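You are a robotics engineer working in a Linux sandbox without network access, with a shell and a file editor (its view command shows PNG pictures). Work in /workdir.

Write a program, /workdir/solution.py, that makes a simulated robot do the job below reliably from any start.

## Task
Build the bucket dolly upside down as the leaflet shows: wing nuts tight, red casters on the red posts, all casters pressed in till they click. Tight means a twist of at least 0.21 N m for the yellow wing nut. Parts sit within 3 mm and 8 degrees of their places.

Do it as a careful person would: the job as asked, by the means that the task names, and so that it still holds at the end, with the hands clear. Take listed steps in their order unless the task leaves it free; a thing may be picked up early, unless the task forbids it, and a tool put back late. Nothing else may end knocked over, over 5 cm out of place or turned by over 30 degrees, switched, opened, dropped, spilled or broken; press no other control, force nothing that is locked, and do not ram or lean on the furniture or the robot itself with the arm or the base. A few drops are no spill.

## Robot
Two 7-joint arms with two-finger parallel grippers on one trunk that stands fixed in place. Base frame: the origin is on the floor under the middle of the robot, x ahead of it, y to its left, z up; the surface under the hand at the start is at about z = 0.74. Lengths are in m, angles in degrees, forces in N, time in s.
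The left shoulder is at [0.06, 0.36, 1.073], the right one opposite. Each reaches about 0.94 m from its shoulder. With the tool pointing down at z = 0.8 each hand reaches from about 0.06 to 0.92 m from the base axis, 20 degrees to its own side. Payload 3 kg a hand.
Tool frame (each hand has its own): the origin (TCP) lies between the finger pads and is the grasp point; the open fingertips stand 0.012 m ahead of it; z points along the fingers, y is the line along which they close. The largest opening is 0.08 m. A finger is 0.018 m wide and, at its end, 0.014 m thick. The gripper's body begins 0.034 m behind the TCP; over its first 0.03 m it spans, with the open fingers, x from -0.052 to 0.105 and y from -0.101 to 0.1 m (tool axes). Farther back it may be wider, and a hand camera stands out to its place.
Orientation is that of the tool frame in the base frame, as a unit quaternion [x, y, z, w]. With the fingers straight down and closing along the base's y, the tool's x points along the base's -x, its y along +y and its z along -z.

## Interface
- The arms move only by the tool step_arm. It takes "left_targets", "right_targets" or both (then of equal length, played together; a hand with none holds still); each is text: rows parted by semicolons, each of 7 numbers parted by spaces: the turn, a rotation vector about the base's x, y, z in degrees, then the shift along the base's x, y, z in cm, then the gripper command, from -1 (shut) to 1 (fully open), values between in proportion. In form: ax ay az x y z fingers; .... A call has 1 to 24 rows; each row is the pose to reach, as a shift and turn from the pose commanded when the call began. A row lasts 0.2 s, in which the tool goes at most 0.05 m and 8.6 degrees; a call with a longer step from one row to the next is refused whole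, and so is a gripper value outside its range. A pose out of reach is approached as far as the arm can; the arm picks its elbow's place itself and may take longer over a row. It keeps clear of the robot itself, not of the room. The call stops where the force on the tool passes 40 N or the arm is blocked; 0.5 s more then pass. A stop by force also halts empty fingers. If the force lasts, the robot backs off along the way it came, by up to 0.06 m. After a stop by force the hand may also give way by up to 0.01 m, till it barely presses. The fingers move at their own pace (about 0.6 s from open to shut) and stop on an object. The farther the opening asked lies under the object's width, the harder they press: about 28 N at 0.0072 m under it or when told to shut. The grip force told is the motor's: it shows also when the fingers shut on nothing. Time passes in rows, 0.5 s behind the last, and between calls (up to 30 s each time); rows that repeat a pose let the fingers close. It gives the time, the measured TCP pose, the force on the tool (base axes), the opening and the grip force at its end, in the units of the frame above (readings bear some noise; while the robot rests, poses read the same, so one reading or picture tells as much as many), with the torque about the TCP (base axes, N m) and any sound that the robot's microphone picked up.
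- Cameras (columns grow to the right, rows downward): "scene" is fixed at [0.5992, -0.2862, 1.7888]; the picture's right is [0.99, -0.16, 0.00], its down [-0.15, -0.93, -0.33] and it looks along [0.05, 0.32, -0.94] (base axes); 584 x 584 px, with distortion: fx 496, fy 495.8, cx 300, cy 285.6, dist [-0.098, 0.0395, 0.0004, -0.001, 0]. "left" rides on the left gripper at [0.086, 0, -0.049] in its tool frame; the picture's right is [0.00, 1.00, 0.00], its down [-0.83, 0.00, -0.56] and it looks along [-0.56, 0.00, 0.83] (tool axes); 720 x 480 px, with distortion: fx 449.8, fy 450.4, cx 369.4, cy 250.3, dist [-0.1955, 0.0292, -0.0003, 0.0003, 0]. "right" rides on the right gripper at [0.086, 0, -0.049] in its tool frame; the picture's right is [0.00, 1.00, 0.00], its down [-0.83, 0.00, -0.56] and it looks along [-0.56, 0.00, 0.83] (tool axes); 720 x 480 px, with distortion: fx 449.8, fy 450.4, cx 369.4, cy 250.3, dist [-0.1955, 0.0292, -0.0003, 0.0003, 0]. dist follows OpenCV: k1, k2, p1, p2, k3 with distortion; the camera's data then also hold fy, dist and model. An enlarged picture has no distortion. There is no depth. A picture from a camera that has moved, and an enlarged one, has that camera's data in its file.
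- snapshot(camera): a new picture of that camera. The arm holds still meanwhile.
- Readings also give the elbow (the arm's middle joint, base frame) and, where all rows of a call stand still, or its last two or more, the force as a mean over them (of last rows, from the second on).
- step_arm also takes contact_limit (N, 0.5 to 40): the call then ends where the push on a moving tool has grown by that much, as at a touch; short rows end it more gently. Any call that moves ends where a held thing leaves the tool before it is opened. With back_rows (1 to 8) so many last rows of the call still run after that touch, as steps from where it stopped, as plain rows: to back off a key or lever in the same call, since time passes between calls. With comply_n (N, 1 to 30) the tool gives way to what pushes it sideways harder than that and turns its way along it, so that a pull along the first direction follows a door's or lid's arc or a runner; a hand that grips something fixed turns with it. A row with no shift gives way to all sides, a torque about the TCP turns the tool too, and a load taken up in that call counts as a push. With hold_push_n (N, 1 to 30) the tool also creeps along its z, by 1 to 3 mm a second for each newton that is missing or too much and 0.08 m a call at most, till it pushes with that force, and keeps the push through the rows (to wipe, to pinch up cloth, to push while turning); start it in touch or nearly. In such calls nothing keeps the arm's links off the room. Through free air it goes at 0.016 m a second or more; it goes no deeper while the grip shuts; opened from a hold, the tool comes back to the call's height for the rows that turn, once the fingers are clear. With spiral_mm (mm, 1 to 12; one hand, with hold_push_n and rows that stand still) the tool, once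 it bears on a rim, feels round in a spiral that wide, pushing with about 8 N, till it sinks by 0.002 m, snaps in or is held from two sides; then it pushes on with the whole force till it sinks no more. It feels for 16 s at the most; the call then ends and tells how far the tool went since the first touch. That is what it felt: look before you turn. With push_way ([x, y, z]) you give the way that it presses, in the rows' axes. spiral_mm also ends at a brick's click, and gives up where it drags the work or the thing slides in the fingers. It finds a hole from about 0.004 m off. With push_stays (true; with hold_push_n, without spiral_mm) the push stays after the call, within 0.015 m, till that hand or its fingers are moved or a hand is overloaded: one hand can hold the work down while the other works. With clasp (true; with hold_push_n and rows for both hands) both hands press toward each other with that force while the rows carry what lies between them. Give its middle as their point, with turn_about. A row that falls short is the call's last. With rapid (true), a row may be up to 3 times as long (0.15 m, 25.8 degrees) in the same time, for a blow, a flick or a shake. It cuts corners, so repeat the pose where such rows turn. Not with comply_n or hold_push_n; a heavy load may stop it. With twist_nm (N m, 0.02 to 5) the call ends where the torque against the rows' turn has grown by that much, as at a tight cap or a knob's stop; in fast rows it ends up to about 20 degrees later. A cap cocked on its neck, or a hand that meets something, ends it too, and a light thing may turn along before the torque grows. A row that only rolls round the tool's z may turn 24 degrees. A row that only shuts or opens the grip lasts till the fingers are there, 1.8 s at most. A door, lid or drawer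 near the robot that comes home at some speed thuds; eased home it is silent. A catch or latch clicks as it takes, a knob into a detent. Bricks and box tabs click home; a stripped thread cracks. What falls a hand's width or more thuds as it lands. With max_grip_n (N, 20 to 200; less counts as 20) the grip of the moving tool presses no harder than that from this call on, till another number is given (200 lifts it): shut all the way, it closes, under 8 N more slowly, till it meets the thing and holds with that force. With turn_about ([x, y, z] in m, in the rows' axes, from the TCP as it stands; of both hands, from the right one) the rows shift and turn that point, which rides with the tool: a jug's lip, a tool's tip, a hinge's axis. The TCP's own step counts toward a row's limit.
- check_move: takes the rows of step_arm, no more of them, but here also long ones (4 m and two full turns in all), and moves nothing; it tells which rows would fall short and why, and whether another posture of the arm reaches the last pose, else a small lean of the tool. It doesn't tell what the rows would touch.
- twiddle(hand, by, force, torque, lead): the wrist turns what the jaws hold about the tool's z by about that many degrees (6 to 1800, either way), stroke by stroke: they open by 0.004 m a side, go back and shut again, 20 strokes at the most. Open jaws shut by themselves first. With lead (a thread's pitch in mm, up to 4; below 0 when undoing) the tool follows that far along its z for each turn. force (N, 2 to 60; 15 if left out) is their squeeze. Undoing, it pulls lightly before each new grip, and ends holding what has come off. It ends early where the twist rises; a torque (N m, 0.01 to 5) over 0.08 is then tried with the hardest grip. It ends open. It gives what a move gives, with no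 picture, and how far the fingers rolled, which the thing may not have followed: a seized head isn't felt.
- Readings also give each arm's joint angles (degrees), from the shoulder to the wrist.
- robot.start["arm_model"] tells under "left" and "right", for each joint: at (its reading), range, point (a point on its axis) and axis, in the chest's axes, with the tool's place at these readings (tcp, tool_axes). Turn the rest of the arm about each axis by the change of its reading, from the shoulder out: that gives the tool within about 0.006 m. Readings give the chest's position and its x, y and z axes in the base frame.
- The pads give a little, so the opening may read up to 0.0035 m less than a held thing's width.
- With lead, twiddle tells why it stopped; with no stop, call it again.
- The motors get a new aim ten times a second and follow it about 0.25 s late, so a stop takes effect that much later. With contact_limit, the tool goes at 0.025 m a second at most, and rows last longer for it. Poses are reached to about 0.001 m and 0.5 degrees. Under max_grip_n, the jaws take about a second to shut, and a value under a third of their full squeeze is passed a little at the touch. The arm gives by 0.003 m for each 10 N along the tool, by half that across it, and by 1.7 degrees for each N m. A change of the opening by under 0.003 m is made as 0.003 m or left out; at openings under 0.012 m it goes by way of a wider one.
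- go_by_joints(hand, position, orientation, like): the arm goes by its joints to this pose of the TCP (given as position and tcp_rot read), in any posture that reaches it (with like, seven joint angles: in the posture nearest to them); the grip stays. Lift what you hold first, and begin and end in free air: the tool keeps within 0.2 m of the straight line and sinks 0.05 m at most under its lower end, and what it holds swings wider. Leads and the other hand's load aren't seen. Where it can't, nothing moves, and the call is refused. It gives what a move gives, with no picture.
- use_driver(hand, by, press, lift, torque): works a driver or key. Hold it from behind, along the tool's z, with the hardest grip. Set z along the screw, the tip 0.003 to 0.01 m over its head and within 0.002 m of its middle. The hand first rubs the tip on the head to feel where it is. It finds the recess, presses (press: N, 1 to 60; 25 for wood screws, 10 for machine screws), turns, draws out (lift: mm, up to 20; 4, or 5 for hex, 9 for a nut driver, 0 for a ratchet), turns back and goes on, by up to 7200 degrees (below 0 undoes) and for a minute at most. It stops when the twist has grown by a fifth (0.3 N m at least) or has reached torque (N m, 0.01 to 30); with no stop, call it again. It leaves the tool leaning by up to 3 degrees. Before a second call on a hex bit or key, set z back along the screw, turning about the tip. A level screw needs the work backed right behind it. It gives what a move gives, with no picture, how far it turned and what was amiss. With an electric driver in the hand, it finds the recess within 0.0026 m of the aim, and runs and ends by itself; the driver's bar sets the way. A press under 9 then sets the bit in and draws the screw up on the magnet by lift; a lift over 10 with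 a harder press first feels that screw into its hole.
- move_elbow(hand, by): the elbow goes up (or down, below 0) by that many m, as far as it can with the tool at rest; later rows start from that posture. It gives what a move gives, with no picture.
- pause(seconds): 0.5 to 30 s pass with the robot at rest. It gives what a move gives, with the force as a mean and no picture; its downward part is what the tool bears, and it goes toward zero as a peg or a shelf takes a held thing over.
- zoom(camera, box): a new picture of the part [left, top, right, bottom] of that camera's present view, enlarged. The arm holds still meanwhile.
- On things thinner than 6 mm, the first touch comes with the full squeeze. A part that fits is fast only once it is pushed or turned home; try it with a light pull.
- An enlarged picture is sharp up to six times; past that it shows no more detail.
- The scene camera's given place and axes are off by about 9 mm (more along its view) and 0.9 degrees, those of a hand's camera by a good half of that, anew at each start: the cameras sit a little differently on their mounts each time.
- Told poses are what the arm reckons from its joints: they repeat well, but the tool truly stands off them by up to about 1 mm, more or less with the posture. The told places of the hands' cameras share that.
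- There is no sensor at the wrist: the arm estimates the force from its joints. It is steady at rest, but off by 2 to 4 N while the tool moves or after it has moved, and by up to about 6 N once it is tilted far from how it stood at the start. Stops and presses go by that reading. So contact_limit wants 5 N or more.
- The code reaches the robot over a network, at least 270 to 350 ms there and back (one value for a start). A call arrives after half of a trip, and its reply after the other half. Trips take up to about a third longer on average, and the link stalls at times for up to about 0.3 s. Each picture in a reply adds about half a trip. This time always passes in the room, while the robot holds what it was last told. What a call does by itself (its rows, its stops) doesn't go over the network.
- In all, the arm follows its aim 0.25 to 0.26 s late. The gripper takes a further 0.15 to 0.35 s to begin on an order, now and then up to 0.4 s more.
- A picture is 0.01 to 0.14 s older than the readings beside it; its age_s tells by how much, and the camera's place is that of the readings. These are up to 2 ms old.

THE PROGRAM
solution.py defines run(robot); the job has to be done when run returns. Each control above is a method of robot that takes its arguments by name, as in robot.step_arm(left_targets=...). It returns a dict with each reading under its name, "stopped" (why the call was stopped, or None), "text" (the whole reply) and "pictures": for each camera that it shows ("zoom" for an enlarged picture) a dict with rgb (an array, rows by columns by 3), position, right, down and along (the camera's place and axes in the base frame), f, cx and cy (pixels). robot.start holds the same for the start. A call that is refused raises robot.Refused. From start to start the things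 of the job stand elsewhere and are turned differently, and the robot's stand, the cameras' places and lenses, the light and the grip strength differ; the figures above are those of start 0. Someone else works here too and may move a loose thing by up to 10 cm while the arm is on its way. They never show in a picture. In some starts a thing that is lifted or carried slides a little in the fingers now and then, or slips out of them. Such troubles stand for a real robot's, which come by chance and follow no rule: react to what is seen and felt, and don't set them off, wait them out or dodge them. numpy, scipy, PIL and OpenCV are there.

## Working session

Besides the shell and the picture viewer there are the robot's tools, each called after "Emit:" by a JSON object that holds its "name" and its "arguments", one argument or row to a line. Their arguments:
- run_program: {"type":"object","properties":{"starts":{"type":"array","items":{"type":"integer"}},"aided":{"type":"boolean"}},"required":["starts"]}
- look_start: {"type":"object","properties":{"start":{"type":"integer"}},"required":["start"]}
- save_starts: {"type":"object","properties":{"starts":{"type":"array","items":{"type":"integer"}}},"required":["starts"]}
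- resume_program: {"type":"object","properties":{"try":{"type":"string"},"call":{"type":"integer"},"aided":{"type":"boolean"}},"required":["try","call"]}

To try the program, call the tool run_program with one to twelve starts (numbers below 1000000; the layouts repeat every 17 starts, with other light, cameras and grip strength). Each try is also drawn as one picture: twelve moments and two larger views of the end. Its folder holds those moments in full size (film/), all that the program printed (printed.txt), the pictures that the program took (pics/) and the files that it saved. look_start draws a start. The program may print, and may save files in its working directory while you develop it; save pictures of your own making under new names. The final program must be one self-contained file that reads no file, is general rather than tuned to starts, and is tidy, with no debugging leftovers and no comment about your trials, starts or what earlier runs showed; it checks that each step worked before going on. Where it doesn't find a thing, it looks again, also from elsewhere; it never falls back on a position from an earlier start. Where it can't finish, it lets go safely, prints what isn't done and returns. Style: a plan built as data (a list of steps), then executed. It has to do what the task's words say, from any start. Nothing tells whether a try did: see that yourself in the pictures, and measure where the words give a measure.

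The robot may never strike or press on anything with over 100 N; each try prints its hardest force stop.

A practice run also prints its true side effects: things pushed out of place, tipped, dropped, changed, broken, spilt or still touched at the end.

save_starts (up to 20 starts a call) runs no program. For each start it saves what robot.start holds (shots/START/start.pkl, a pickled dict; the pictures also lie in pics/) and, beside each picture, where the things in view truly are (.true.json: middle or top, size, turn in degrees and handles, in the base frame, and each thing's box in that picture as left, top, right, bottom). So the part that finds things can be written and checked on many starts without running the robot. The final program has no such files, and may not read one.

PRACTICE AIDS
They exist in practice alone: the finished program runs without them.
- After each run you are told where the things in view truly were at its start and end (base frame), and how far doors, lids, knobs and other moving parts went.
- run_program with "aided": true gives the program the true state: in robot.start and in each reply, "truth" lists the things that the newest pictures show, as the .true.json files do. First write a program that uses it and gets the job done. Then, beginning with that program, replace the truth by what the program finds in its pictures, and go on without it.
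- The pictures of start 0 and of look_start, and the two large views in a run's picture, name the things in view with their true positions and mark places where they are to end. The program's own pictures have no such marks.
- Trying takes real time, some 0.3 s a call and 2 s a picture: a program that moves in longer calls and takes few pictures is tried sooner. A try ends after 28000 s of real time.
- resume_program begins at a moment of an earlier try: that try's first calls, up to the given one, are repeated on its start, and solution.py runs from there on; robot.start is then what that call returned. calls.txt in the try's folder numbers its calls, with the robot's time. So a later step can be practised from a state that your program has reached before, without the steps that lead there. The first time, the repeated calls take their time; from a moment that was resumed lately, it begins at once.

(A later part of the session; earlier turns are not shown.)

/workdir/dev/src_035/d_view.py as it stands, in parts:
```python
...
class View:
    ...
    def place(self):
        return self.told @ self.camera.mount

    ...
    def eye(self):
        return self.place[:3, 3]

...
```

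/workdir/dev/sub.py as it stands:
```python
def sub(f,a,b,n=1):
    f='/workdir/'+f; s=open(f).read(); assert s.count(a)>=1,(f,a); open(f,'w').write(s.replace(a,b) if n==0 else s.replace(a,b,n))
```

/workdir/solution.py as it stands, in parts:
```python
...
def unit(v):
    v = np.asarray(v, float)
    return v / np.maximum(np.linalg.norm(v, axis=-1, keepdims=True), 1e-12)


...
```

```bash
cd /workdir && sed -n 1,104p src/d_view.py; sed -n 60,135p src/b_shape.py
```

```text
# ---------------------------------------------------------------- pictures

def soft(value, width):
    return np.clip(0.5 + value / (2 * width), 0, 1)


class View:
    """One picture with its camera. The mount is the camera's true place within its told one."""

    def __init__(self, picture, camera):
        self.camera = camera
        axes = Rotation.from_matrix(np.array([picture[k] for k in ("right", "down", "along")]).T).as_matrix()
        self.told = pose(axes, picture["position"])
        self.f = np.array([picture["f"], picture.get("fy", picture["f"])])
        self.centre = np.array([picture["cx"], picture["cy"]]) - 0.5
        self.dist = np.array(picture.get("dist", np.zeros(5)), float)
        self.rgb = np.asarray(picture["rgb"])
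        self.size = np.array(self.rgb.shape[1::-1])
        self.smooth = cv2.GaussianBlur(self.rgb.astype(np.float32), (0, 0), 0.8)
        r, g, b = np.log(self.smooth + 10).transpose(2, 0, 1)
        self.tint = np.dstack([r - g, b - g])
        self.blockers = []
        self._colours = None

    @property
    def place(self):
        return self.told @ self.camera.mount

    @property
    def eye(self):
        return self.place[:3, 3]

    def pixels_of_local(self, q):
        xy = q[..., :2] / np.maximum(q[..., 2:], 1e-3)
        x, y = xy[..., 0], xy[..., 1]
        r2 = np.minimum(x * x + y * y, 2.0)
        k1, k2, p1, p2, k3 = self.dist
        gain = 1 + r2 * (k1 + r2 * (k2 + r2 * k3))
        bent = np.stack([x * gain + 2 * p1 * x * y + p2 * (r2 + 2 * x * x),
                         y * gain + p1 * (r2 + 2 * y * y) + 2 * p2 * x * y], axis=-1)
        return bent * self.f + self.centre

    def pixels(self, points):
        return self.pixels_of_local(apply(inverse(self.place), points))

    def rays(self, pixels):
        matrix = np.array([[self.f[0], 0, self.centre[0]], [0, self.f[1], self.centre[1]], [0, 0, 1]])
        xy = cv2.undistortPointsIter(np.asarray(pixels, float).reshape(-1, 1, 2), matrix, self.dist, None, None,
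                                     (cv2.TERM_CRITERIA_COUNT, 30, 0)).reshape(-1, 2)
        return unit(np.c_[xy, np.ones(len(xy))]) @ self.place[:3, :3].T

    def on_level(self, pixels, height):
        rays = self.rays(pixels)
        return self.eye + rays * ((height - self.eye[2]) / np.minimum(rays[:, 2], -1e-3))[:, None]

    def inside(self, pixels, border=2):
        return np.all((pixels >= border) & (pixels <= self.size - 1 - border), axis=-1)

    def shows(self, points):
        """Which points no blocker hides."""
        free = np.ones(len(points), bool)
        for shape, at in self.blockers:
            free[free] = ~shape.hides(apply(inverse(at), points[free]), apply(inverse(at), self.eye), 1.5 * MM)
        return free

    def pixel_size(self, point):
        return length(point - self.eye) / self.f[0]

    @property
    def colours(self):
        """For each pixel, how much it looks like each of COLOURS (0 to 1)."""
        if self._colours is None:
            warm, cool = (self.tint - np.float32(self.camera.cast)).transpose(2, 0, 1)
            neutral = soft(0.15 - np.abs(warm), 0.05) * soft(cool + 0.2, 0.06) * soft(0.2 - cool, 0.05)
            maps = dict(grey=neutral, white=neutral,
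                        red=soft(warm - 0.52, 0.1) * soft(cool + 0.4, 0.1),
                        blue=soft(cool - 0.27, 0.08) * soft(-warm - 0.02, 0.1),
                        yellow=soft(-cool - 0.72, 0.12) * soft(0.42 - warm, 0.08),
                        teal=soft(-warm - 0.3, 0.1) * soft(0.18 - cool, 0.06))
            self._colours = np.dstack([maps[name] for name in COLOURS])
        return self._colours

    def balance(self, points, own_tint, trust):
        """Learns the camera's colour cast from points whose own tint is known."""
        pixels = self.pixels(points)
        pixels = pixels[self.inside(pixels) & self.shows(points)]
        if len(pixels) > 7:
            miss = np.median(nearest(self.tint, pixels), axis=0) - own_tint - self.camera.cast
            self.camera.cast = self.camera.cast + trust * miss.clip(-0.2, 0.2)
            self._colours = None


def sample(image, pixels):
    """Bilinear values of an image at a (rows, columns, 2) array of pixels."""
    pixels = np.asarray(pixels, np.float32)
    return cv2.remap(image, pixels[..., 0], pixels[..., 1], cv2.INTER_LINEAR, borderMode=cv2.BORDER_REPLICATE)


def nearest(image, pixels):
    u = np.clip(np.rint(pixels[..., 0]), 0, image.shape[1] - 1).astype(int)
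    v = np.clip(np.rint(pixels[..., 1]), 0, image.shape[0] - 1).astype(int)
    return image[v, u]

    return items[np.linspace(0, len(items) - 1, count).round().astype(int)]


SIGHT_LINES = sphere_points(300)
Sight = namedtuple("Sight", "edge along face colour")


class Shape:
    """A union of convex solids, with points strewn along its edges. The first solid is its core."""

    def __init__(self, solids, spacing):
        self.solids = [s for s in solids if not s.bore]
        self.core = solids[0].rings.mean(axis=(0, 1))
        self.sights = {}
        self.normals = np.vstack([s.normals for s in self.solids])
        self.offsets = np.concatenate([s.offsets for s in self.solids])
        self.firsts = np.cumsum([0] + [len(s.offsets) for s in self.solids[:-1]])
        self.corners = np.vstack([s.rings.reshape(-1, 3) for s in self.solids])
        self.middle = (self.corners.min(axis=0) + self.corners.max(axis=0)) / 2
        self.radius = np.linalg.norm(self.corners - self.middle, axis=1).max()
        per_solid = [s.edges() for s in solids]
        a, b, left, right = (np.vstack(column) for column in zip(*per_solid))
        owner = np.concatenate([np.full(len(e[0]), i) for i, e in enumerate(per_solid)])
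        counts = np.maximum(1, np.round(np.linalg.norm(b - a, axis=1) / (spacing * MM))).astype(int)
        edge = np.repeat(np.arange(len(a)), counts)
        share = np.concatenate([(np.arange(n) + 0.5) / n for n in counts])
        points = a[edge] + share[:, None] * (b - a)[edge]
        rim = np.array([s.bore for s in solids])[owner[edge]]
        sharp = np.sum(left[edge] * right[edge], axis=1) < 0.85
        across, out = 0.3 * MM * unit(left - right)[edge], 0.3 * MM * unit(left + right)[edge]
        flush = sharp & ((self.depth(points + across) > 0) | (self.depth(points - across) > 0))
        keep = rim | ~((flush & (self.depth(points + out) < 0)) | (self.depth(points) > 0.1 * MM))
        self.edge, self.share = edge[keep], share[keep]
        self.points, self.rim, self.sharp = points[keep], rim[keep], sharp[keep]
        self.along, self.left, self.right = unit(b - a)[self.edge], left[self.edge], right[self.edge]
        self.colour = np.array([s.colour for s in solids])[owner[self.edge]]

    def depth(self, points):
        """How far each point lies inside the shape (below zero: outside)."""
        return np.minimum.reduceat(self.offsets - points @ self.normals.T, self.firsts, axis=1).max(axis=1)

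    def cast(self, origins, ways, swell=0.0):
        """After what share of its way each ray meets each solid (infinite where it doesn't)."""
        rate = ways @ self.normals.T
        t = (self.offsets + swell - origins @ self.normals.T) / np.where(np.abs(rate) < 1e-12, 1e-12, rate)
        enter = np.maximum.reduceat(np.where(rate <= -1e-12, t, 0.0), self.firsts, axis=1).clip(0)
        leave = np.minimum.reduceat(np.where(rate > -1e-12, t, np.inf), self.firsts, axis=1)
        return np.where(leave > enter, enter, np.inf)

    def hides(self, points, eye, swell=-0.15 * MM):
        """Whether the shape lies between each point and the eye."""
        return (self.cast(points, eye - points, swell) < 1).any(axis=1)

    def seen_edges(self, eye):
        """The edge points in sight, and for outline points the direction that leads off the shape."""
        look = eye - self.points
        left, right = np.sum(self.left * look, axis=1) > 0, np.sum(self.right * look, axis=1) > 0
        index = np.flatnonzero((left != right) | (left & (self.sharp | self.rim)))
        lift = np.where(self.rim[index], 1.5 * MM, 0.0)[:, None] * self.left[index]
        index = index[~self.hides(self.points[index] + lift, eye)]
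        return index, (left != right)[index, None] * unit(self.left[index] + self.right[index])

    def sight(self, line):
        """A few edge and face points that show from afar along one of SIGHT_LINES."""
        if line not in self.sights:
            way = SIGHT_LINES[line]
            index = evenly(self.seen_edges(self.middle + way)[0], 72)
            frame = aligning(Z, way)
            flat = (self.corners - self.middle) @ frame
            lattice = itertools.product(*(np.linspace(flat[:, k].min(), flat[:, k].max(), 16)[1:-1] for k in (0, 1)), [1])
            origins = self.middle + np.array(list(lattice)) @ frame.T
            t = self.cast(origins, np.tile(-way, (len(origins), 1)))
            hit = evenly(np.flatnonzero(t.min(axis=1) < 2), 28)
            self.sights[line] = Sight(self.points[index], self.along[index], origins[hit] - t[hit].min(axis=1)[:, None] * way,
                                      np.array([self.solids[k].colour for k in t[hit].argmin(axis=1)]))
        return self.sights[line]
```

```bash
cd /workdir && grep -n "\.edge\b" src/*.py; cd dev && python - <<'EOF'
from sub import sub
sub('src/d_view.py', '''    def rays(self, pixels):
        matrix = np.array([[self.f[0], 0, self.centre[0]], [0, self.f[1], self.centre[1]], [0, 0, 1]])
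        xy = cv2.undistortPointsIter(np.asarray(pixels, float).reshape(-1, 1, 2), matrix, self.dist, None, None,
                                     (cv2.TERM_CRITERIA_COUNT, 30, 0)).reshape(-1, 2)
        return unit(np.c_[xy, np.ones(len(xy))]) @ self.place[:3, :3].T

    def on_level(self, pixels, height):
        rays = self.rays(pixels)
        return self.eye + rays * ((height - self.eye[2]) / np.minimum(rays[:, 2], -1e-3))[:, None]

''', '')
sub('src/b_shape.py', '''        self.edge, self.share = edge[keep], share[keep]
''', '''        self.edge = edge[keep]
''')
EOF
cd /workdir && cat src/[a-j]_*.py > solution.py && python -c "import solution; print('ok')" && sed -n 1,330p solution.py | head -120
```

```text
src/b_shape.py:92:        self.edge, self.share = edge[keep], share[keep]
src/b_shape.py:94:        self.along, self.left, self.right = unit(b - a)[self.edge], left[self.edge], right[self.edge]
src/b_shape.py:95:        self.colour = np.array([s.colour for s in solids])[owner[self.edge]]
ok
"""Builds the bucket dolly: brace, wing nuts, caster sockets and casters on the upturned base."""
import contextlib
import functools
import itertools
from collections import Counter, namedtuple
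from dataclasses import dataclass

import cv2
import numpy as np
from scipy import ndimage, optimize
from scipy.spatial.transform import Rotation

MM = 1e-3
X, Y, Z = np.eye(3)


# ---------------------------------------------------------------- poses (4 x 4 matrices)

def pose(rotation=None, position=(0, 0, 0)):
    out = np.eye(4)
    if rotation is not None:
        out[:3, :3] = rotation
    out[:3, 3] = position
    return out


def turn(axis, degrees):
    return Rotation.from_rotvec(np.asarray(axis, float) * degrees, degrees=True).as_matrix()


def spin(axis, degrees):
    return pose(turn(axis, degrees))


def shift(x=0.0, y=0.0, z=0.0):
    return pose(None, (x, y, z))


def inverse(p):
    return pose(p[:3, :3].T, -p[:3, :3].T @ p[:3, 3])


def apply(p, points):
    return np.asarray(points) @ p[:3, :3].T + p[:3, 3]


def small_motion(six):
    """The pose for a rotation vector (radians) followed by a shift."""
    return pose(Rotation.from_rotvec(six[:3]).as_matrix(), six[3:])


def six_of(p):
    return np.r_[Rotation.from_matrix(p[:3, :3]).as_rotvec(), p[:3, 3]]


def unit(v):
    v = np.asarray(v, float)
    return v / np.maximum(np.linalg.norm(v, axis=-1, keepdims=True), 1e-12)


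def length(v):
    return float(np.linalg.norm(v))


def angle_between(a, b):
    return float(np.degrees(np.arccos(np.clip(unit(a) @ unit(b), -1, 1))))


def turn_between(a, b):
    """Degrees from one pose's orientation to another's."""
    return float(np.degrees(np.arccos(np.clip((np.sum(a[:3, :3] * b[:3, :3]) - 1) / 2, -1, 1))))


def aligning(a, b):
    """The smallest rotation that takes direction a to direction b."""
    axis = np.cross(a, b)
    if length(axis) < 1e-9:
        axis = np.cross(a, X if abs(a[0]) < 0.9 else Y)
    return turn(unit(axis), angle_between(a, b))


def heading(v):
    return float(np.degrees(np.arctan2(v[1], v[0])))


def toward(degrees):
    return turn(Z, degrees)[:, 0]


def ramp(value, fine, bad):
    return np.clip((value - fine) / (bad - fine), 0, 1)


def wrapped(degrees, period=360.0):
    return (degrees + period / 2) % period - period / 2


def blend(a, b, share):
    rotation = Rotation.from_matrix(b[:3, :3] @ a[:3, :3].T).as_rotvec() * share
    return pose(Rotation.from_rotvec(rotation).as_matrix() @ a[:3, :3], a[:3, 3] + share * (b[:3, 3] - a[:3, 3]))


def tilt(p):
    return angle_between(p[:3, 2], Z)

# ---------------------------------------------------------------- shapes made of convex solids

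COLOURS = ("grey", "white", "red", "blue", "yellow", "teal")


class Solid:
    """A convex solid, given as a stack of polygons in mm. A bore only lends its rims as edges."""

    def __init__(self, rings, colour, at=None, bore=False):
        rings = np.asarray(rings, float) * MM
        self.rings = rings if at is None else apply(at, rings)
        self.colour, self.bore = COLOURS.index(colour), bore
        v = self.rings
        onward = np.roll(v, -1, axis=1) - v
        self.sides = unit(np.cross(onward[:-1] + onward[1:], v[1:] - v[:-1]))
```

```bash
cd /workdir && cat src/j_job.py | sed -n 1,300p
```

```text
# ---------------------------------------------------------------- the steps of the job

CALIBRATION = (12, 12, 10, 8, 6, 5, 4, 4, 3, 3, 2, 2, 1.5, 1.5)
CALIBRATION_VIEWS = ((80, (0, 0)), (0, (0, -25)), (-60, (10, 10)), (-130, (0, 0)))
FAR = 0.835
PITCH, NUT_HOLD, NUT_OPENING, NUT_CLEAR, SURE_GAP = MM, 19.5 * MM, 38 * MM, 16 * MM, 1.9 * MM
STILL = (np.zeros(3), np.zeros(3), 0.0)


class Job:
    def __init__(self, robot):
        self.robot = robot
        self.arms = [Arm(robot, "left"), Arm(robot, "right")]
        self.scene = Camera("scene", spread(0.02, 0.1))
        self.world = World()
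        self.planner = Planner(self.world, self.arms)
        self.load, self.moved_aside = None, False
        self.done = set()

    # ------------------------------------------------------------ getting about

    def travel(self, arm, goal, opening=None):
        """Takes one hand over everything to the goal, with the other arm out of the way."""
        for other in self.arms:
            if other is not arm and goal is not arm.parking:
                self.park(other)
        if arm.fell_short or arm.joints[1] < 0:
            arm.unfold()
        load = self.load if self.load and self.load.arm is arm else None
        if load is None:
            arm.opening = arm.opening if opening is None else min(opening, WIDEST)
        if self.world.ground is None:
            rows = next((way[1:] for way in arm.swings(arm.pose, goal)), None)
        else:
            rows = self.planner.route(arm, goal, load.width if load else max(arm.opening, arm.width), load)
        if rows is not None:
            arm.follow(rows)
        else:
            arm.go(arm.raised(arm.pose, TABLE + 0.26))
            arm.go_by_joints(arm.raised(goal, TABLE + 0.26))
            arm.go(goal)

    def park(self, arm):
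        if not near(arm.pose, arm.parking, 0.02, 10):
            self.travel(arm, arm.parking)
        if np.abs(arm.joints - PARKED_JOINTS).max() > 35:
            arm.go_by_joints(arm.parking, PARKED_JOINTS)

    def hand(self, arm):
        """What the hand itself hides from its camera."""
        held = self.load and self.load.arm is arm
        return arm.fingers() + ([(SHAPES[self.load.kind], arm.pose @ self.load.within)] if held else [])

    def view_from_above(self, arm, point, distance, twist=0.0, lean=(0.0, 0.0)):
        """A hand's picture of the point, or of the nearest place to it that the arm allows."""
        relief = self.world.ground is not None and Relief(self.world.heights())
        for pull in np.arange(0, 0.35, 0.02):
            aim = point + pull * arm.inward(point)
            bearing = heading(aim - arm.shoulder)
            tool = arm.facing(aim, distance, bearing + twist, turn(Z, bearing)[:2, :2] @ lean)
            if arm.reaches(tool, 4) and tool[0, 3] < 0.8 and (not relief or relief.body_room(arm, tool[None])[0] > 0.04):
                self.travel(arm, tool, WIDEST)
                return arm.look()
        raise Trouble("no place to look from")

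    # ------------------------------------------------------------ finding things

    def overview(self, _):
        """Finds the base roughly, and from it the table, the trays and what else stands about."""
        for arm in self.arms:
            self.park(arm)
        view = self.scene.take(self.robot)
        at = find_base(view, WORK_MIDDLE, 0.5)
        if at is not None:
            level = shift(z=TABLE - at[2, 3])
            self.scene.mount, at = inverse(view.told) @ level @ view.place, level @ at
            Thing("base", at).balance(view, 0.5)
        for arm in self.arms:
            if at is None:
                at = find_base(self.view_from_above(arm, WORK_MIDDLE + 0.1 * arm.side * Y, 0.42, -45 * arm.side), WORK_MIDDLE, 0.35)
        if at is None:
            raise Trouble("the base isn't in sight")
        self.world.base = Thing("base", at)
        self.world.map_room(view)
        self.done.add("the table")

    def calibrate(self, arms):
        """Learns how a hand's camera truly sits from four views of the base."""
        arm, base = arms[0], self.world.base
        arm.camera.mount = np.eye(4)
        views = [self.view_from_above(arm, base.core, 0.3, twist * arm.side, np.array(lean) * (1, arm.side))
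                 for twist, lean in CALIBRATION_VIEWS]
        found = {view: find_base(view, base.at[:3, 3], 0.06, base.at) for view in views}
        views, at = [view for view in views if found[view] is not None], None
        if len(views) > 2:
            at = reconcile(base.shape, [found[view] for view in views], views)
            at = fit(base.shape, at, views, CALIBRATION[2:], UPRIGHT, calibrate=arm.camera)
        if at is None or min(match_quality(base.shape, at, view) for view in views) < 0.35:
            self.done.discard("the table")
            raise Trouble(f"the {arm.name} camera's views of the base don't agree")
        base.at = at
        for view in views:
            base.balance(view, 0.4)
        self.done.add(arm)

    def scene_scan(self, whole, centre, radius=0.26):
        """An enlarged scene picture of a place on the table."""
        pixels = whole.pixels(centre + radius * np.array([toward(angle) for angle in ANY_TURN]))
        side = int(min(whole.size.min() - 4, np.ptp(pixels, axis=0).max()))
        low = np.clip((pixels.min(axis=0) + pixels.max(axis=0) - side) / 2, 0, whole.size - 1 - side).astype(int)
        return Scan(self.scene.take(self.robot, [*low, *(low + side)]), centre, radius + 0.01, ())

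    def calibrate_scene(self, whole, close):
        """Learns how the scene camera truly sits from the base's pose as a hand saw it."""
        base = self.world.base
        seen = find_base(whole, base.at[:3, 3], 0.05, base.at)
        if seen is None or not near(seen, base.at, 0.045, 4):
            self.done -= {"the table", self.arms[-1]}
            raise Trouble("the base isn't where the hand saw it")
        self.scene.mount = inverse(whole.told) @ base.at @ inverse(seen) @ whole.place
        fit(base.shape, base.at, [close], CALIBRATION[3:], FIXED, calibrate=self.scene)
        self.done.add(self.scene)

    def survey(self, _=None):
        """With the hands out of the way, checks all that is known and looks for the parts that aren't."""
        world, base = self.world, self.world.base
        if self.load:
            self.put(finish=False)
        for arm in self.arms:
            self.park(arm)
        whole = self.scene.take(self.robot)
        if self.scene in self.done and world.refit(base, whole) < SEEN:
            self.move_base(find_base(whole, base.at[:3, 3], 0.3, base.at))
        middle = np.array([WORK_MIDDLE[0], base.core[1], TABLE + 2 * MM])
        scans = [self.scene_scan(whole, middle + y * Y) for y in (0, 0.27, -0.27)]
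        if self.scene not in self.done:
            self.calibrate_scene(whole, scans[0].view)
        covered = world.map_room(whole)
        pinned = self.done | {BENEATH.get(seat) for seat in world.built}
        fast = [part for seat, part in world.built.items() if seat in pinned]
        for thing in world.things():
            share, view = max(((world.in_sight(thing, scan.view), scan.view) for scan in scans), key=lambda pair: pair[0])
            if share > 0.5 and world.refit(thing, view) < (SEEN if thing in world.loose else 0.25) and thing not in fast:
                world.forget(thing)
        for seat in SEATS:
            if world.missing(seat.kind) and seat in world.open_seats(seat.kind):
                world.look_in_seat(seat, scans[0].view)
        for kind in KINDS:
            tray = next((tray for tray in world.trays if (tray.kind == "caster tray") == kind.endswith("caster")), base)
            world.seek(kind, sorted(scans, key=lambda scan: length(scan.centre - tray.core)), world.missing(kind))
        world.map_ground(whole, covered)
        self.done.add("the parts")
        return whole

    def move_base(self, at):
        if at is None:
            raise Trouble("the base isn't where it was")
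        if not near(at, self.world.base.at, 0.02, 10):
            self.done -= {"the base's place"}
        self.world.base.at = at

    def refind_base(self, arm, span):
        base = self.world.base
        self.move_base(find_base(self.view_from_above(arm, base.core, 0.29, -45 * arm.side), base.at[:3, 3], span, base.at))

    def hunt(self, kinds):
        """Looks for a missing part: from afar, then with the hands in its seats and all over the table."""
        world = self.world
        whole = self.survey()
        spots = [np.array([x, world.base.core[1] + y, TABLE + 2 * MM])
                 for y in (0, 0.25, -0.25, 0.5, -0.5) for x in (0.64, 0.86)]
        spots = [spot for spot in spots if world.table[ROOM.cells(spot)]]

        def scans():
            yield [self.scene_scan(whole, spot, 0.17) for spot in spots]
            for spot in [world.base.at[:3, 3] + DECK * Z] + spots:
                arm = self.planner.nearest_arm(spot)
                view, hand = self.view_from_above(arm, spot, 0.3), self.hand(arm)
                if world.review(view, hand).get(world.base, 0) > SEEN:
                    for seat in [seat for kind in kinds if world.missing(kind) for seat in world.open_seats(kind)]:
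                        world.look_in_seat(seat, view, hand)
                yield [Scan(view, spot, 0.2, hand)]

        sources = scans()
        while any(map(world.missing, kinds)) and not any(part.kind in kinds for part in world.loose):
            batch = next(sources, None)
            if batch is None:
                world.phantoms.clear()
                raise Trouble(f"no {' or '.join(sorted(kinds))} is in sight")
            for kind in kinds:
                world.seek(kind, batch, world.missing(kind))
        self.planner.outlooks.clear()

    def inspect(self, arm, thing):
        """Looks at a thing from close by; gives it as it is, or the part of its kind that lies about in its place."""
        world, view, hand = self.world, arm.look(), self.hand(arm)
        qualities = world.review(view, hand)
        if isinstance(thing, Seated) and qualities.get(world.base, 1) < 0.25:
            raise Trouble("the base isn't where it was")
        quality = qualities[thing] if thing in qualities else world.refit(thing, view, hand)
        if thing in world.loose and quality < 0.7:
            world.forget(thing)
            found = world.seek(thing.kind, [Scan(view, np.r_[thing.core[:2], world.floor_at(thing.core)], 0.11, hand)], 1,
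                               [(quality + 0.03, thing)], 0.7)
            if not found:
                world.phantoms.append(thing)
            elif found[0] is not thing:
                self.planner.outlooks.clear()
                found[0].misses, thing, quality = thing.misses, found[0], float(length(found[0].core - thing.core) < 0.025)
        if quality < (SEEN if thing in world.loose else 0.33) or thing not in world.things():
            raise Trouble(f"the {thing.kind} isn't where it was")
        return thing

    def close_in(self, choose):
        """Goes to where a pick begins, looks, and chooses anew till the choice holds; then goes in."""
        seen = None
        for impatience in (0, 0, 2, 4, 6, 8, 10):
            self.planner.impatience = impatience
            try:
                pick = choose()
            finally:
                self.planner.impatience = 0
            arm, stand_off = pick.arm, pick.tool @ shift(z=-STAND_OFF)
            self.planner.latest = arm, pick.tool
            if seen == (arm, pick.thing) and near(arm.pose, stand_off, 0.045, 35):
                arm.opening = min(pick.opening, WIDEST)
                arm.follow(straight(arm.pose, stand_off) + [stand_off] + straight(stand_off, pick.tool @ shift(z=-0.032), 0.02))
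                return pick
            self.travel(arm, stand_off, pick.opening)
            seen = arm, self.inspect(arm, pick.thing)
        raise Trouble("the looks don't settle on a grasp")

    def grasp(self, pick):
        arm = pick.arm
        if arm.feel(pick.tool) > 3 * MM:
            pick.thing.misses += 0.3
            raise Trouble(f"the fingers met something on their way to the {pick.thing.kind}")
        arm.grip(0)
        least, most = (pick.width - 5.5 * MM, pick.width + 3.5 * MM) if pick.firm else (0.6 * pick.width, pick.opening - 2 * MM)
        if not least < arm.width < most:
            pick.thing.misses += 0.3
            raise Trouble(f"the {pick.thing.kind} isn't in the fingers as meant")

    @staticmethod
    def let_go(arm, width):
        arm.grip(max(width + 2 * FINGER_SLACK, 13 * MM))
        back = arm.pose @ shift(z=-STAND_OFF)
        arm.follow(straight(arm.pose, arm.pose @ shift(z=-0.024), 0.012) + straight(arm.pose @ shift(z=-0.024), back, 0.025))

    # ------------------------------------------------------------ moving things

    def drag_base(self, choose_move):
        """Draws the base along by a post; the move is chosen anew after a close look."""
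        world, move = self.world, choose_move()
        if move is not None:
            pick = self.close_in(lambda: self.planner.choose_handle(move))
            arm, move = pick.arm, choose_move()
            if move is not None:
                self.grasp(pick)
                start = arm.pose
                arm.feel(shift(*move) @ arm.pose, 16)
                world.base.at = arm.pose @ inverse(start) @ world.base.at
                self.let_go(arm, pick.opening - 2 * FINGER_SLACK)
            self.refind_base(arm, 0.06)

    def draw_near(self, _):
        """Draws the base toward the robot, so that the hands reach all its seats."""
        self.drag_base(self.planner.base_shift)
        self.moved_aside = False
        self.done.add("the base's place")

    def make_room(self, part):
        """Takes a close look at a part that no grasp suits, and moves the base aside if that frees it."""
        arm = self.planner.nearest_arm(part.core)
        self.view_from_above(arm, part.core, 0.2, -45 * arm.side)
        part = self.inspect(arm, part)
        if not self.planner.can_pick([part]):
            move, self.moved_aside = self.planner.freeing_shift(part), True
            self.drag_base(lambda: move)
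            self.planner.outlooks.clear()

    def fetch(self, wanted):
        def choose():
            parts = [part for part in list(self.world.loose) if wanted(part) and not self.world.note_seated(part)]
            if not parts:
                raise Trouble("the part no longer lies loose")
            return self.planner.choose_pick(parts)

        pick = self.close_in(choose)
        self.grasp(pick)
        self.world.forget(pick.thing)
        self.load = Load(pick.arm, pick.thing.kind, pick.within, pick.arm.width + MM, pick.firm)
        pick.arm.go(shift(z=0.036) @ pick.arm.pose, 0.009)

    def settle_load(self, view):
        """Finds how the part truly lies in the fingers; it may have slid or turned."""
        load, arm = self.load, self.load.arm
        if arm.width < 1.5 * MM:
            raise Trouble(f"the {load.kind} slipped out")
```

```bash
cd /workdir && cat src/j_job.py | sed -n 300,600p
```

```text
            raise Trouble(f"the {load.kind} slipped out")
        shape, expected = SHAPES[load.kind], arm.pose @ load.within
        self.world.block_view(view, apply(expected, shape.core), shape.radius, arm.fingers())
        at = fit_held(shape, expected, arm.pose, view)
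        if likeness(shape, at, view) > SEEN:
            load.within = inverse(arm.pose) @ at
        load.width = arm.width + MM

    def hover_over_place(self, finish):
        """Carries the part over its place, and looks at both till they agree with the plan."""
        world, load, arm = self.world, self.load, self.load.arm
        place, checked = self.planner.choose_place(load, finish), False
        for _ in range(5):
            target, turned = place.target, inverse(place.target.at) @ place.tool @ load.within
            self.planner.latest = arm, place.tool
            self.travel(arm, place.hover)
            view = arm.look()
            self.settle_load(view)
            quality = world.review(view, self.hand(arm)).get(world.base, 0)
            seen = (target.anchor is not world.base or world.pin_base(target.seat, view, self.hand(arm))
                    or quality > 0.33 or checked)
            if not seen:
                self.refind_base(arm, 0.15)
                checked = True
            tool = target.at @ turned @ inverse(load.within)
            place = place._replace(tool=tool) if near(tool, place.tool, 2.5 * MM, 2) else self.planner.choose_place(load, finish)
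            if seen and near(arm.pose, place.hover, 0.015, 12):
                return place
        raise Trouble(f"the looks don't settle on a place for the {load.kind}")

    def lower(self, place):
        """Lowers the held part onto its spot or into its seat, and makes sure that it is in."""
        load, arm, seat = self.load, self.load.arm, place.target.seat
        above, low = (shift(z=height) @ place.tool for height in (seat.mouth + 4 * MM, self.planner.lowest(load, place)))
        arm.follow(straight(arm.pose, place.hover) + straight(place.hover, above, 0.008) + [above])
        if place.target.anchor is None:
            arm.feel(low, 6)
            return
        arm.home_in(above)
        hindered, caster = arm.feel(low) > 2.5 * MM, load.kind.endswith("caster")

        def on_rim():
            return arm.pose[2, 3] - place.tool[2, 3] > seat.mouth - 3 * MM

        if on_rim() and (load.fumbles or not caster):
            arm.play([STILL] * 3, hold_push_n=8, spiral_mm=4, push_way=[0, 0, -1])
        if hindered and caster and not on_rim():
            self.settle_load(arm.look())
        local = inverse(place.target.at) @ arm.pose @ load.within
        if on_rim() or hindered and caster and (length(local[:2, 3]) > 4 * MM or tilt(local) > 7):
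            raise Trouble(f"the {load.kind} doesn't go into its place")

    def put(self, finish):
        """Sets the held part into a seat or down on a free spot, lets go, and looks where it is."""
        world, load, arm = self.world, self.load, self.load.arm
        place = self.hover_over_place(finish)
        seat, heard = place.target.seat, arm.snaps
        self.lower(place)
        held = arm.pose @ load.within
        part = Thing(load.kind, shift(z=place.target.at[2, 3] + seat.rests_at - held[2, 3]) @ held)
        world.loose.append(part)
        self.load = None
        self.let_go(arm, load.width)
        part = self.inspect(arm, part)
        if tilt(held) < 60 < tilt(part.at):
            self.planner.failures.append((arm, place.tool))
        if world.note_seated(part) is seat:
            if self.moved_aside:
                self.done.discard("the base's place")
            if seat in CASTER_SEATS and arm.snaps > heard:
                self.done.add(seat)

    def gather(self, rounds):
        """Brings the farthest parts nearer while nothing on the base is in the arm's way."""
        def far(part, margin=0.0):
            return self.planner.remoteness(part.core) > FAR - margin

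        self.planner.outlooks.clear()
        if not self.load and not self.planner.can_pick([part for part in self.world.loose if far(part)]):
            self.done.add(rounds[0])
            return
        if not self.load:
            self.fetch(lambda part: far(part, 6 * MM))
        self.put(finish=False)

    def fill(self, seats):
        """Moves one part a stage on toward one of the seats."""
        kinds = {seat.kind for seat in seats if seat in self.world.open_seats(seat.kind)}
        if not kinds:
            raise Trouble("the part beneath isn't in place")
        self.planner.outlooks.clear()
        if not self.load:
            parts = [part for part in self.world.loose if part.kind in kinds]
            if not parts:
                self.hunt(kinds)
                return
            if not self.planner.can_pick(parts):
                self.make_room(min(parts, key=lambda part: length(part.core - self.world.base.core)))
            self.fetch(lambda part: part.kind in kinds)
        self.put(finish=True)

    # ------------------------------------------------------------ making things fast

    def seated(self, seat):
        if seat not in self.world.built:
            raise Trouble(f"{seat.name} isn't in place")
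        return self.world.built[seat]

    def over_nut(self, arm, nut, yaw, end_yaw):
        """Turns the open hand, clear above the nut, to a new yaw, and lowers it round the nut."""
        arm.opening = NUT_OPENING
        if abs(end_yaw - yaw) > 1:
            arm.play(arm.roll_steps(0, end_yaw - yaw, NUT_OPENING))
        clear = pose(pointing(end_yaw), nut.at[:3, 3] + (NUT_HOLD + NUT_CLEAR) * Z)
        arm.follow(straight(arm.pose, clear) + [clear])
        if arm.feel(shift(z=-NUT_CLEAR) @ clear) > 3 * MM:
            raise Trouble("the fingers met the nut's wings")
        arm.grip(0)
        if not 0.011 < arm.width < 0.019:
            raise Trouble("the nut isn't in the fingers as meant")

    @staticmethod
    def spin_nut(arm, degrees, strokes):
        """Runs the held nut down its thread, stroke by stroke."""
        sink = PITCH * degrees / 360
        for left in range(strokes - 1, -1, -1):
            rows = arm.roll_steps(0, -degrees, 0, (-MM, -MM - sink)) + [(-degrees * Z, -sink * Z, NUT_OPENING)]
            if left:
                rows += arm.roll_steps(-degrees, 0, NUT_OPENING, (-sink, -sink)) + [(np.zeros(3), -sink * Z, 0.0)]
            arm.play(rows)

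    @staticmethod
    def wrench_nut(arm, degrees):
        """Turns the held nut while pressing the base to the table; tells whether its twist rose."""
        push = dict(hold_push_n=float(np.clip(0.6 * arm.squeeze, 17, 21)))
        arm.play([STILL] * 4, **push)
        stiff = arm.play(arm.roll_steps(0, -degrees, 0, rate=12), twist_nm=0.3, **push)
        if stiff:
            arm.play(arm.roll_steps(0, -14, 0, rate=3), twist_nm=0.5, **push)
        arm.grip(NUT_OPENING)
        return stiff

    def tighten(self, seats):
        """Screws a wing nut down till it stops the wrist and its wings have been dragged against the fingers."""
        world, seat = self.world, seats[0]
        nut = self.seated(seat)
        arm, low, high = self.planner.turning_room(nut, nut.at[:3, 3] + NUT_HOLD * Z, NUT_OPENING)
        middle, stiff = (low + high) / 2, False
        start = high - (high - heading(nut.at[:3, 0])) % 180
        self.travel(arm, pose(pointing(start), nut.at[:3, 3] + (NUT_HOLD + 0.04) * Z), NUT_OPENING)
        for _ in range(16):
            self.inspect(arm, nut)
            gap = nut.on_base[2, 3] - seat.at[2, 3]
            if gap > 4 * MM and not world.sits(seat, nut.at):
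                world.forget(nut)
                world.loose.append(Thing("nut", nut.at))
                raise Trouble(f"{seat.name} isn't on its stud")
            yaw = middle + wrapped(yaw_and_lean(arm.pose)[0] - middle)
            lag = wrapped(heading(nut.at[:3, 0]) - yaw, 180)
            if gap < 1.5 * MM and stiff and 18 < lag < 55:
                self.done.add(seat)
                return
            start = high - (high - heading(nut.at[:3, 0])) % 180
            self.over_nut(arm, nut, yaw, start)
            if gap < SURE_GAP + PITCH / 2:
                stiff = self.wrench_nut(arm, min(start - low - 10, 270))
            elif start - 180 < low:
                self.spin_nut(arm, start - low - 10, 1)
            else:
                self.spin_nut(arm, 180, int(min((gap - SURE_GAP) / (PITCH / 2), 6)))
            held = np.maximum(arm.pose[:3, 3] - NUT_HOLD * Z, (0, -1, (world.base.at @ seat.at)[2, 3]))
            world.base.at = shift(*(held - nut.at[:3, 3])[:2]) @ world.base.at
            nut.at = pose(turn(Z, yaw_and_lean(arm.pose)[0] + 28 * stiff), held)
            arm.play([(np.zeros(3), height * Z, NUT_OPENING) for height in (0.022, 0.044)])
        raise Trouble(f"{seat.name} doesn't get tight")

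    @staticmethod
    def bear_down(arm, touch):
        """Pushes down from just over the touching pose, a little harder each time, till it clicks or is too hard."""
        heard, idle, depth = arm.snaps, arm.force[2], -6 * MM
        for step in [14 * MM] + [2 * MM] * 10:
            depth += step
            arm.play([(np.zeros(3), -step * share * Z, 0.0) for share in np.linspace(0, 1, int(step / (2.5 * MM)) + 2)[1:]])
            if arm.snaps > heard or arm.force[2] - idle > 30 or arm.pose[2, 3] < touch[2, 3] - 6 * MM:
                break
        arm.play([(np.zeros(3), (depth + 8 * MM) * share * Z, 0.0) for share in (0.5, 1)])

    def press(self, seats):
        """Presses a caster into its socket with the shut fingertips till it clicks."""
        seat = seats[0]
        pick = self.close_in(lambda: self.planner.choose_touch(self.seated(seat)))
        arm, heard = pick.arm, pick.arm.snaps
        arm.go(shift(z=6 * MM) @ pick.tool, 0.01)
        try:
            self.bear_down(arm, pick.tool)
        except Trouble:
            if arm.snaps == heard:
                raise
        if arm.snaps == heard:
            raise Trouble(f"{seat.name} doesn't click")
        self.done.add(seat)
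        arm.go(shift(z=8 * MM) @ pick.tool @ shift(z=-0.04), 0.015)

    def final_check(self, _):
        self.survey()
        self.done.add("the whole")

    # ------------------------------------------------------------ after trouble

    def recover(self):
        """Gets the hands clear. A held part stays held for another attempt; else everything is looked at anew."""
        self.planner.failures += [self.planner.latest] * (self.planner.latest is not None)
        self.planner.latest = None
        holder = self.load and self.load.arm
        if holder:
            holder.grip(0)
            self.load.fumbles += 1
            if holder.width < 1.5 * MM:
                self.load = None
        if not self.load or self.load.fumbles > 2:
            self.done.discard("the parts")
        for arm in self.arms:
            if self.load and arm is holder:
                arm.go(arm.raised(arm.pose, arm.pose[2, 3] + 0.03), 0.01)
            elif arm.pose[2, 3] < TABLE + 0.2:
                arm.grip(arm.width + 2 * FINGER_SLACK if arm.opening == 0 and arm.width > 1.5 * MM else arm.opening)
                arm.go(arm.pose @ shift(z=-0.05), 0.015)

    def leave(self):
        """Lets go of what is held and takes the hands away."""
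        if self.load:
            self.put(finish=False)
        for arm in self.arms:
            self.park(arm)


# ---------------------------------------------------------------- the plan

Step = namedtuple("Step", "name action items record attempts optional", defaults=[False])


def make_plan(job):
    """Each step acts on those of its items that aren't yet in its record."""
    done, built = job.done, job.world.built
    return [Step("find the base and the table", job.overview, ["the table"], done, 6),
            Step("calibrate the hands' cameras", job.calibrate, job.arms, done, 8),
            Step("find the parts", job.survey, ["the parts"], done, 60),
            Step("bring far parts nearer", job.gather, ["the far parts"], done, 7, optional=True),
            Step("draw the base within reach", job.draw_near, ["the base's place"], done, 6, optional=True),
            Step("bring the other far parts nearer", job.gather, ["the other far parts"], done, 5, optional=True),
            Step("lay the brace over the studs", job.fill, BRACE_SEATS, built, 14),
            Step("set the wing nuts on the studs", job.fill, NUT_SEATS, built, 26),
            *(Step(f"tighten {seat.name}", job.tighten, [seat], done, 7) for seat in NUT_SEATS),
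            Step("drop the sockets into the posts", job.fill, SOCKET_SEATS, built, 32),
            Step("stand the casters in the sockets, red on red", job.fill, CASTER_SEATS, built, 44),
            *(Step(f"press {seat.name} in till it clicks", job.press, [seat], done, 4, optional=True) for seat in CASTER_SEATS),
            Step("look the dolly over", job.final_check, ["the whole"], done, 2, optional=True)]


def items_left(step):
    return [item for item in step.items if item not in step.record]


def attempt(robot, name, action, *arguments):
    """Tells whether the action went through; a picture that can't be measured counts as trouble too."""
    try:
        action(*arguments)
        return True
    except (Trouble, robot.Refused, ValueError, cv2.error) as trouble:
        print(f"{name}: {trouble}")
        return False


def run(robot):
    job = Job(robot)
    plan, used = make_plan(job), Counter()
    while True:
        step = next((step for step in plan if items_left(step) and (used[step.name] < step.attempts or not step.optional)), None)
        if step is None or used[step.name] == step.attempts:
            break
        used[step.name] += 1
        if not attempt(robot, step.name, step.action, items_left(step)):
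            attempt(robot, "get clear", job.recover)
    if not attempt(robot, "take the hands away", job.leave):
        attempt(robot, "get clear", job.recover)
        attempt(robot, "take the hands away", job.leave)
    undone = [step.name for step in plan if items_left(step) and step.items[0] in SEATS]
    print("Not done: " + "; ".join(undone) if undone else "The dolly is built.")
```

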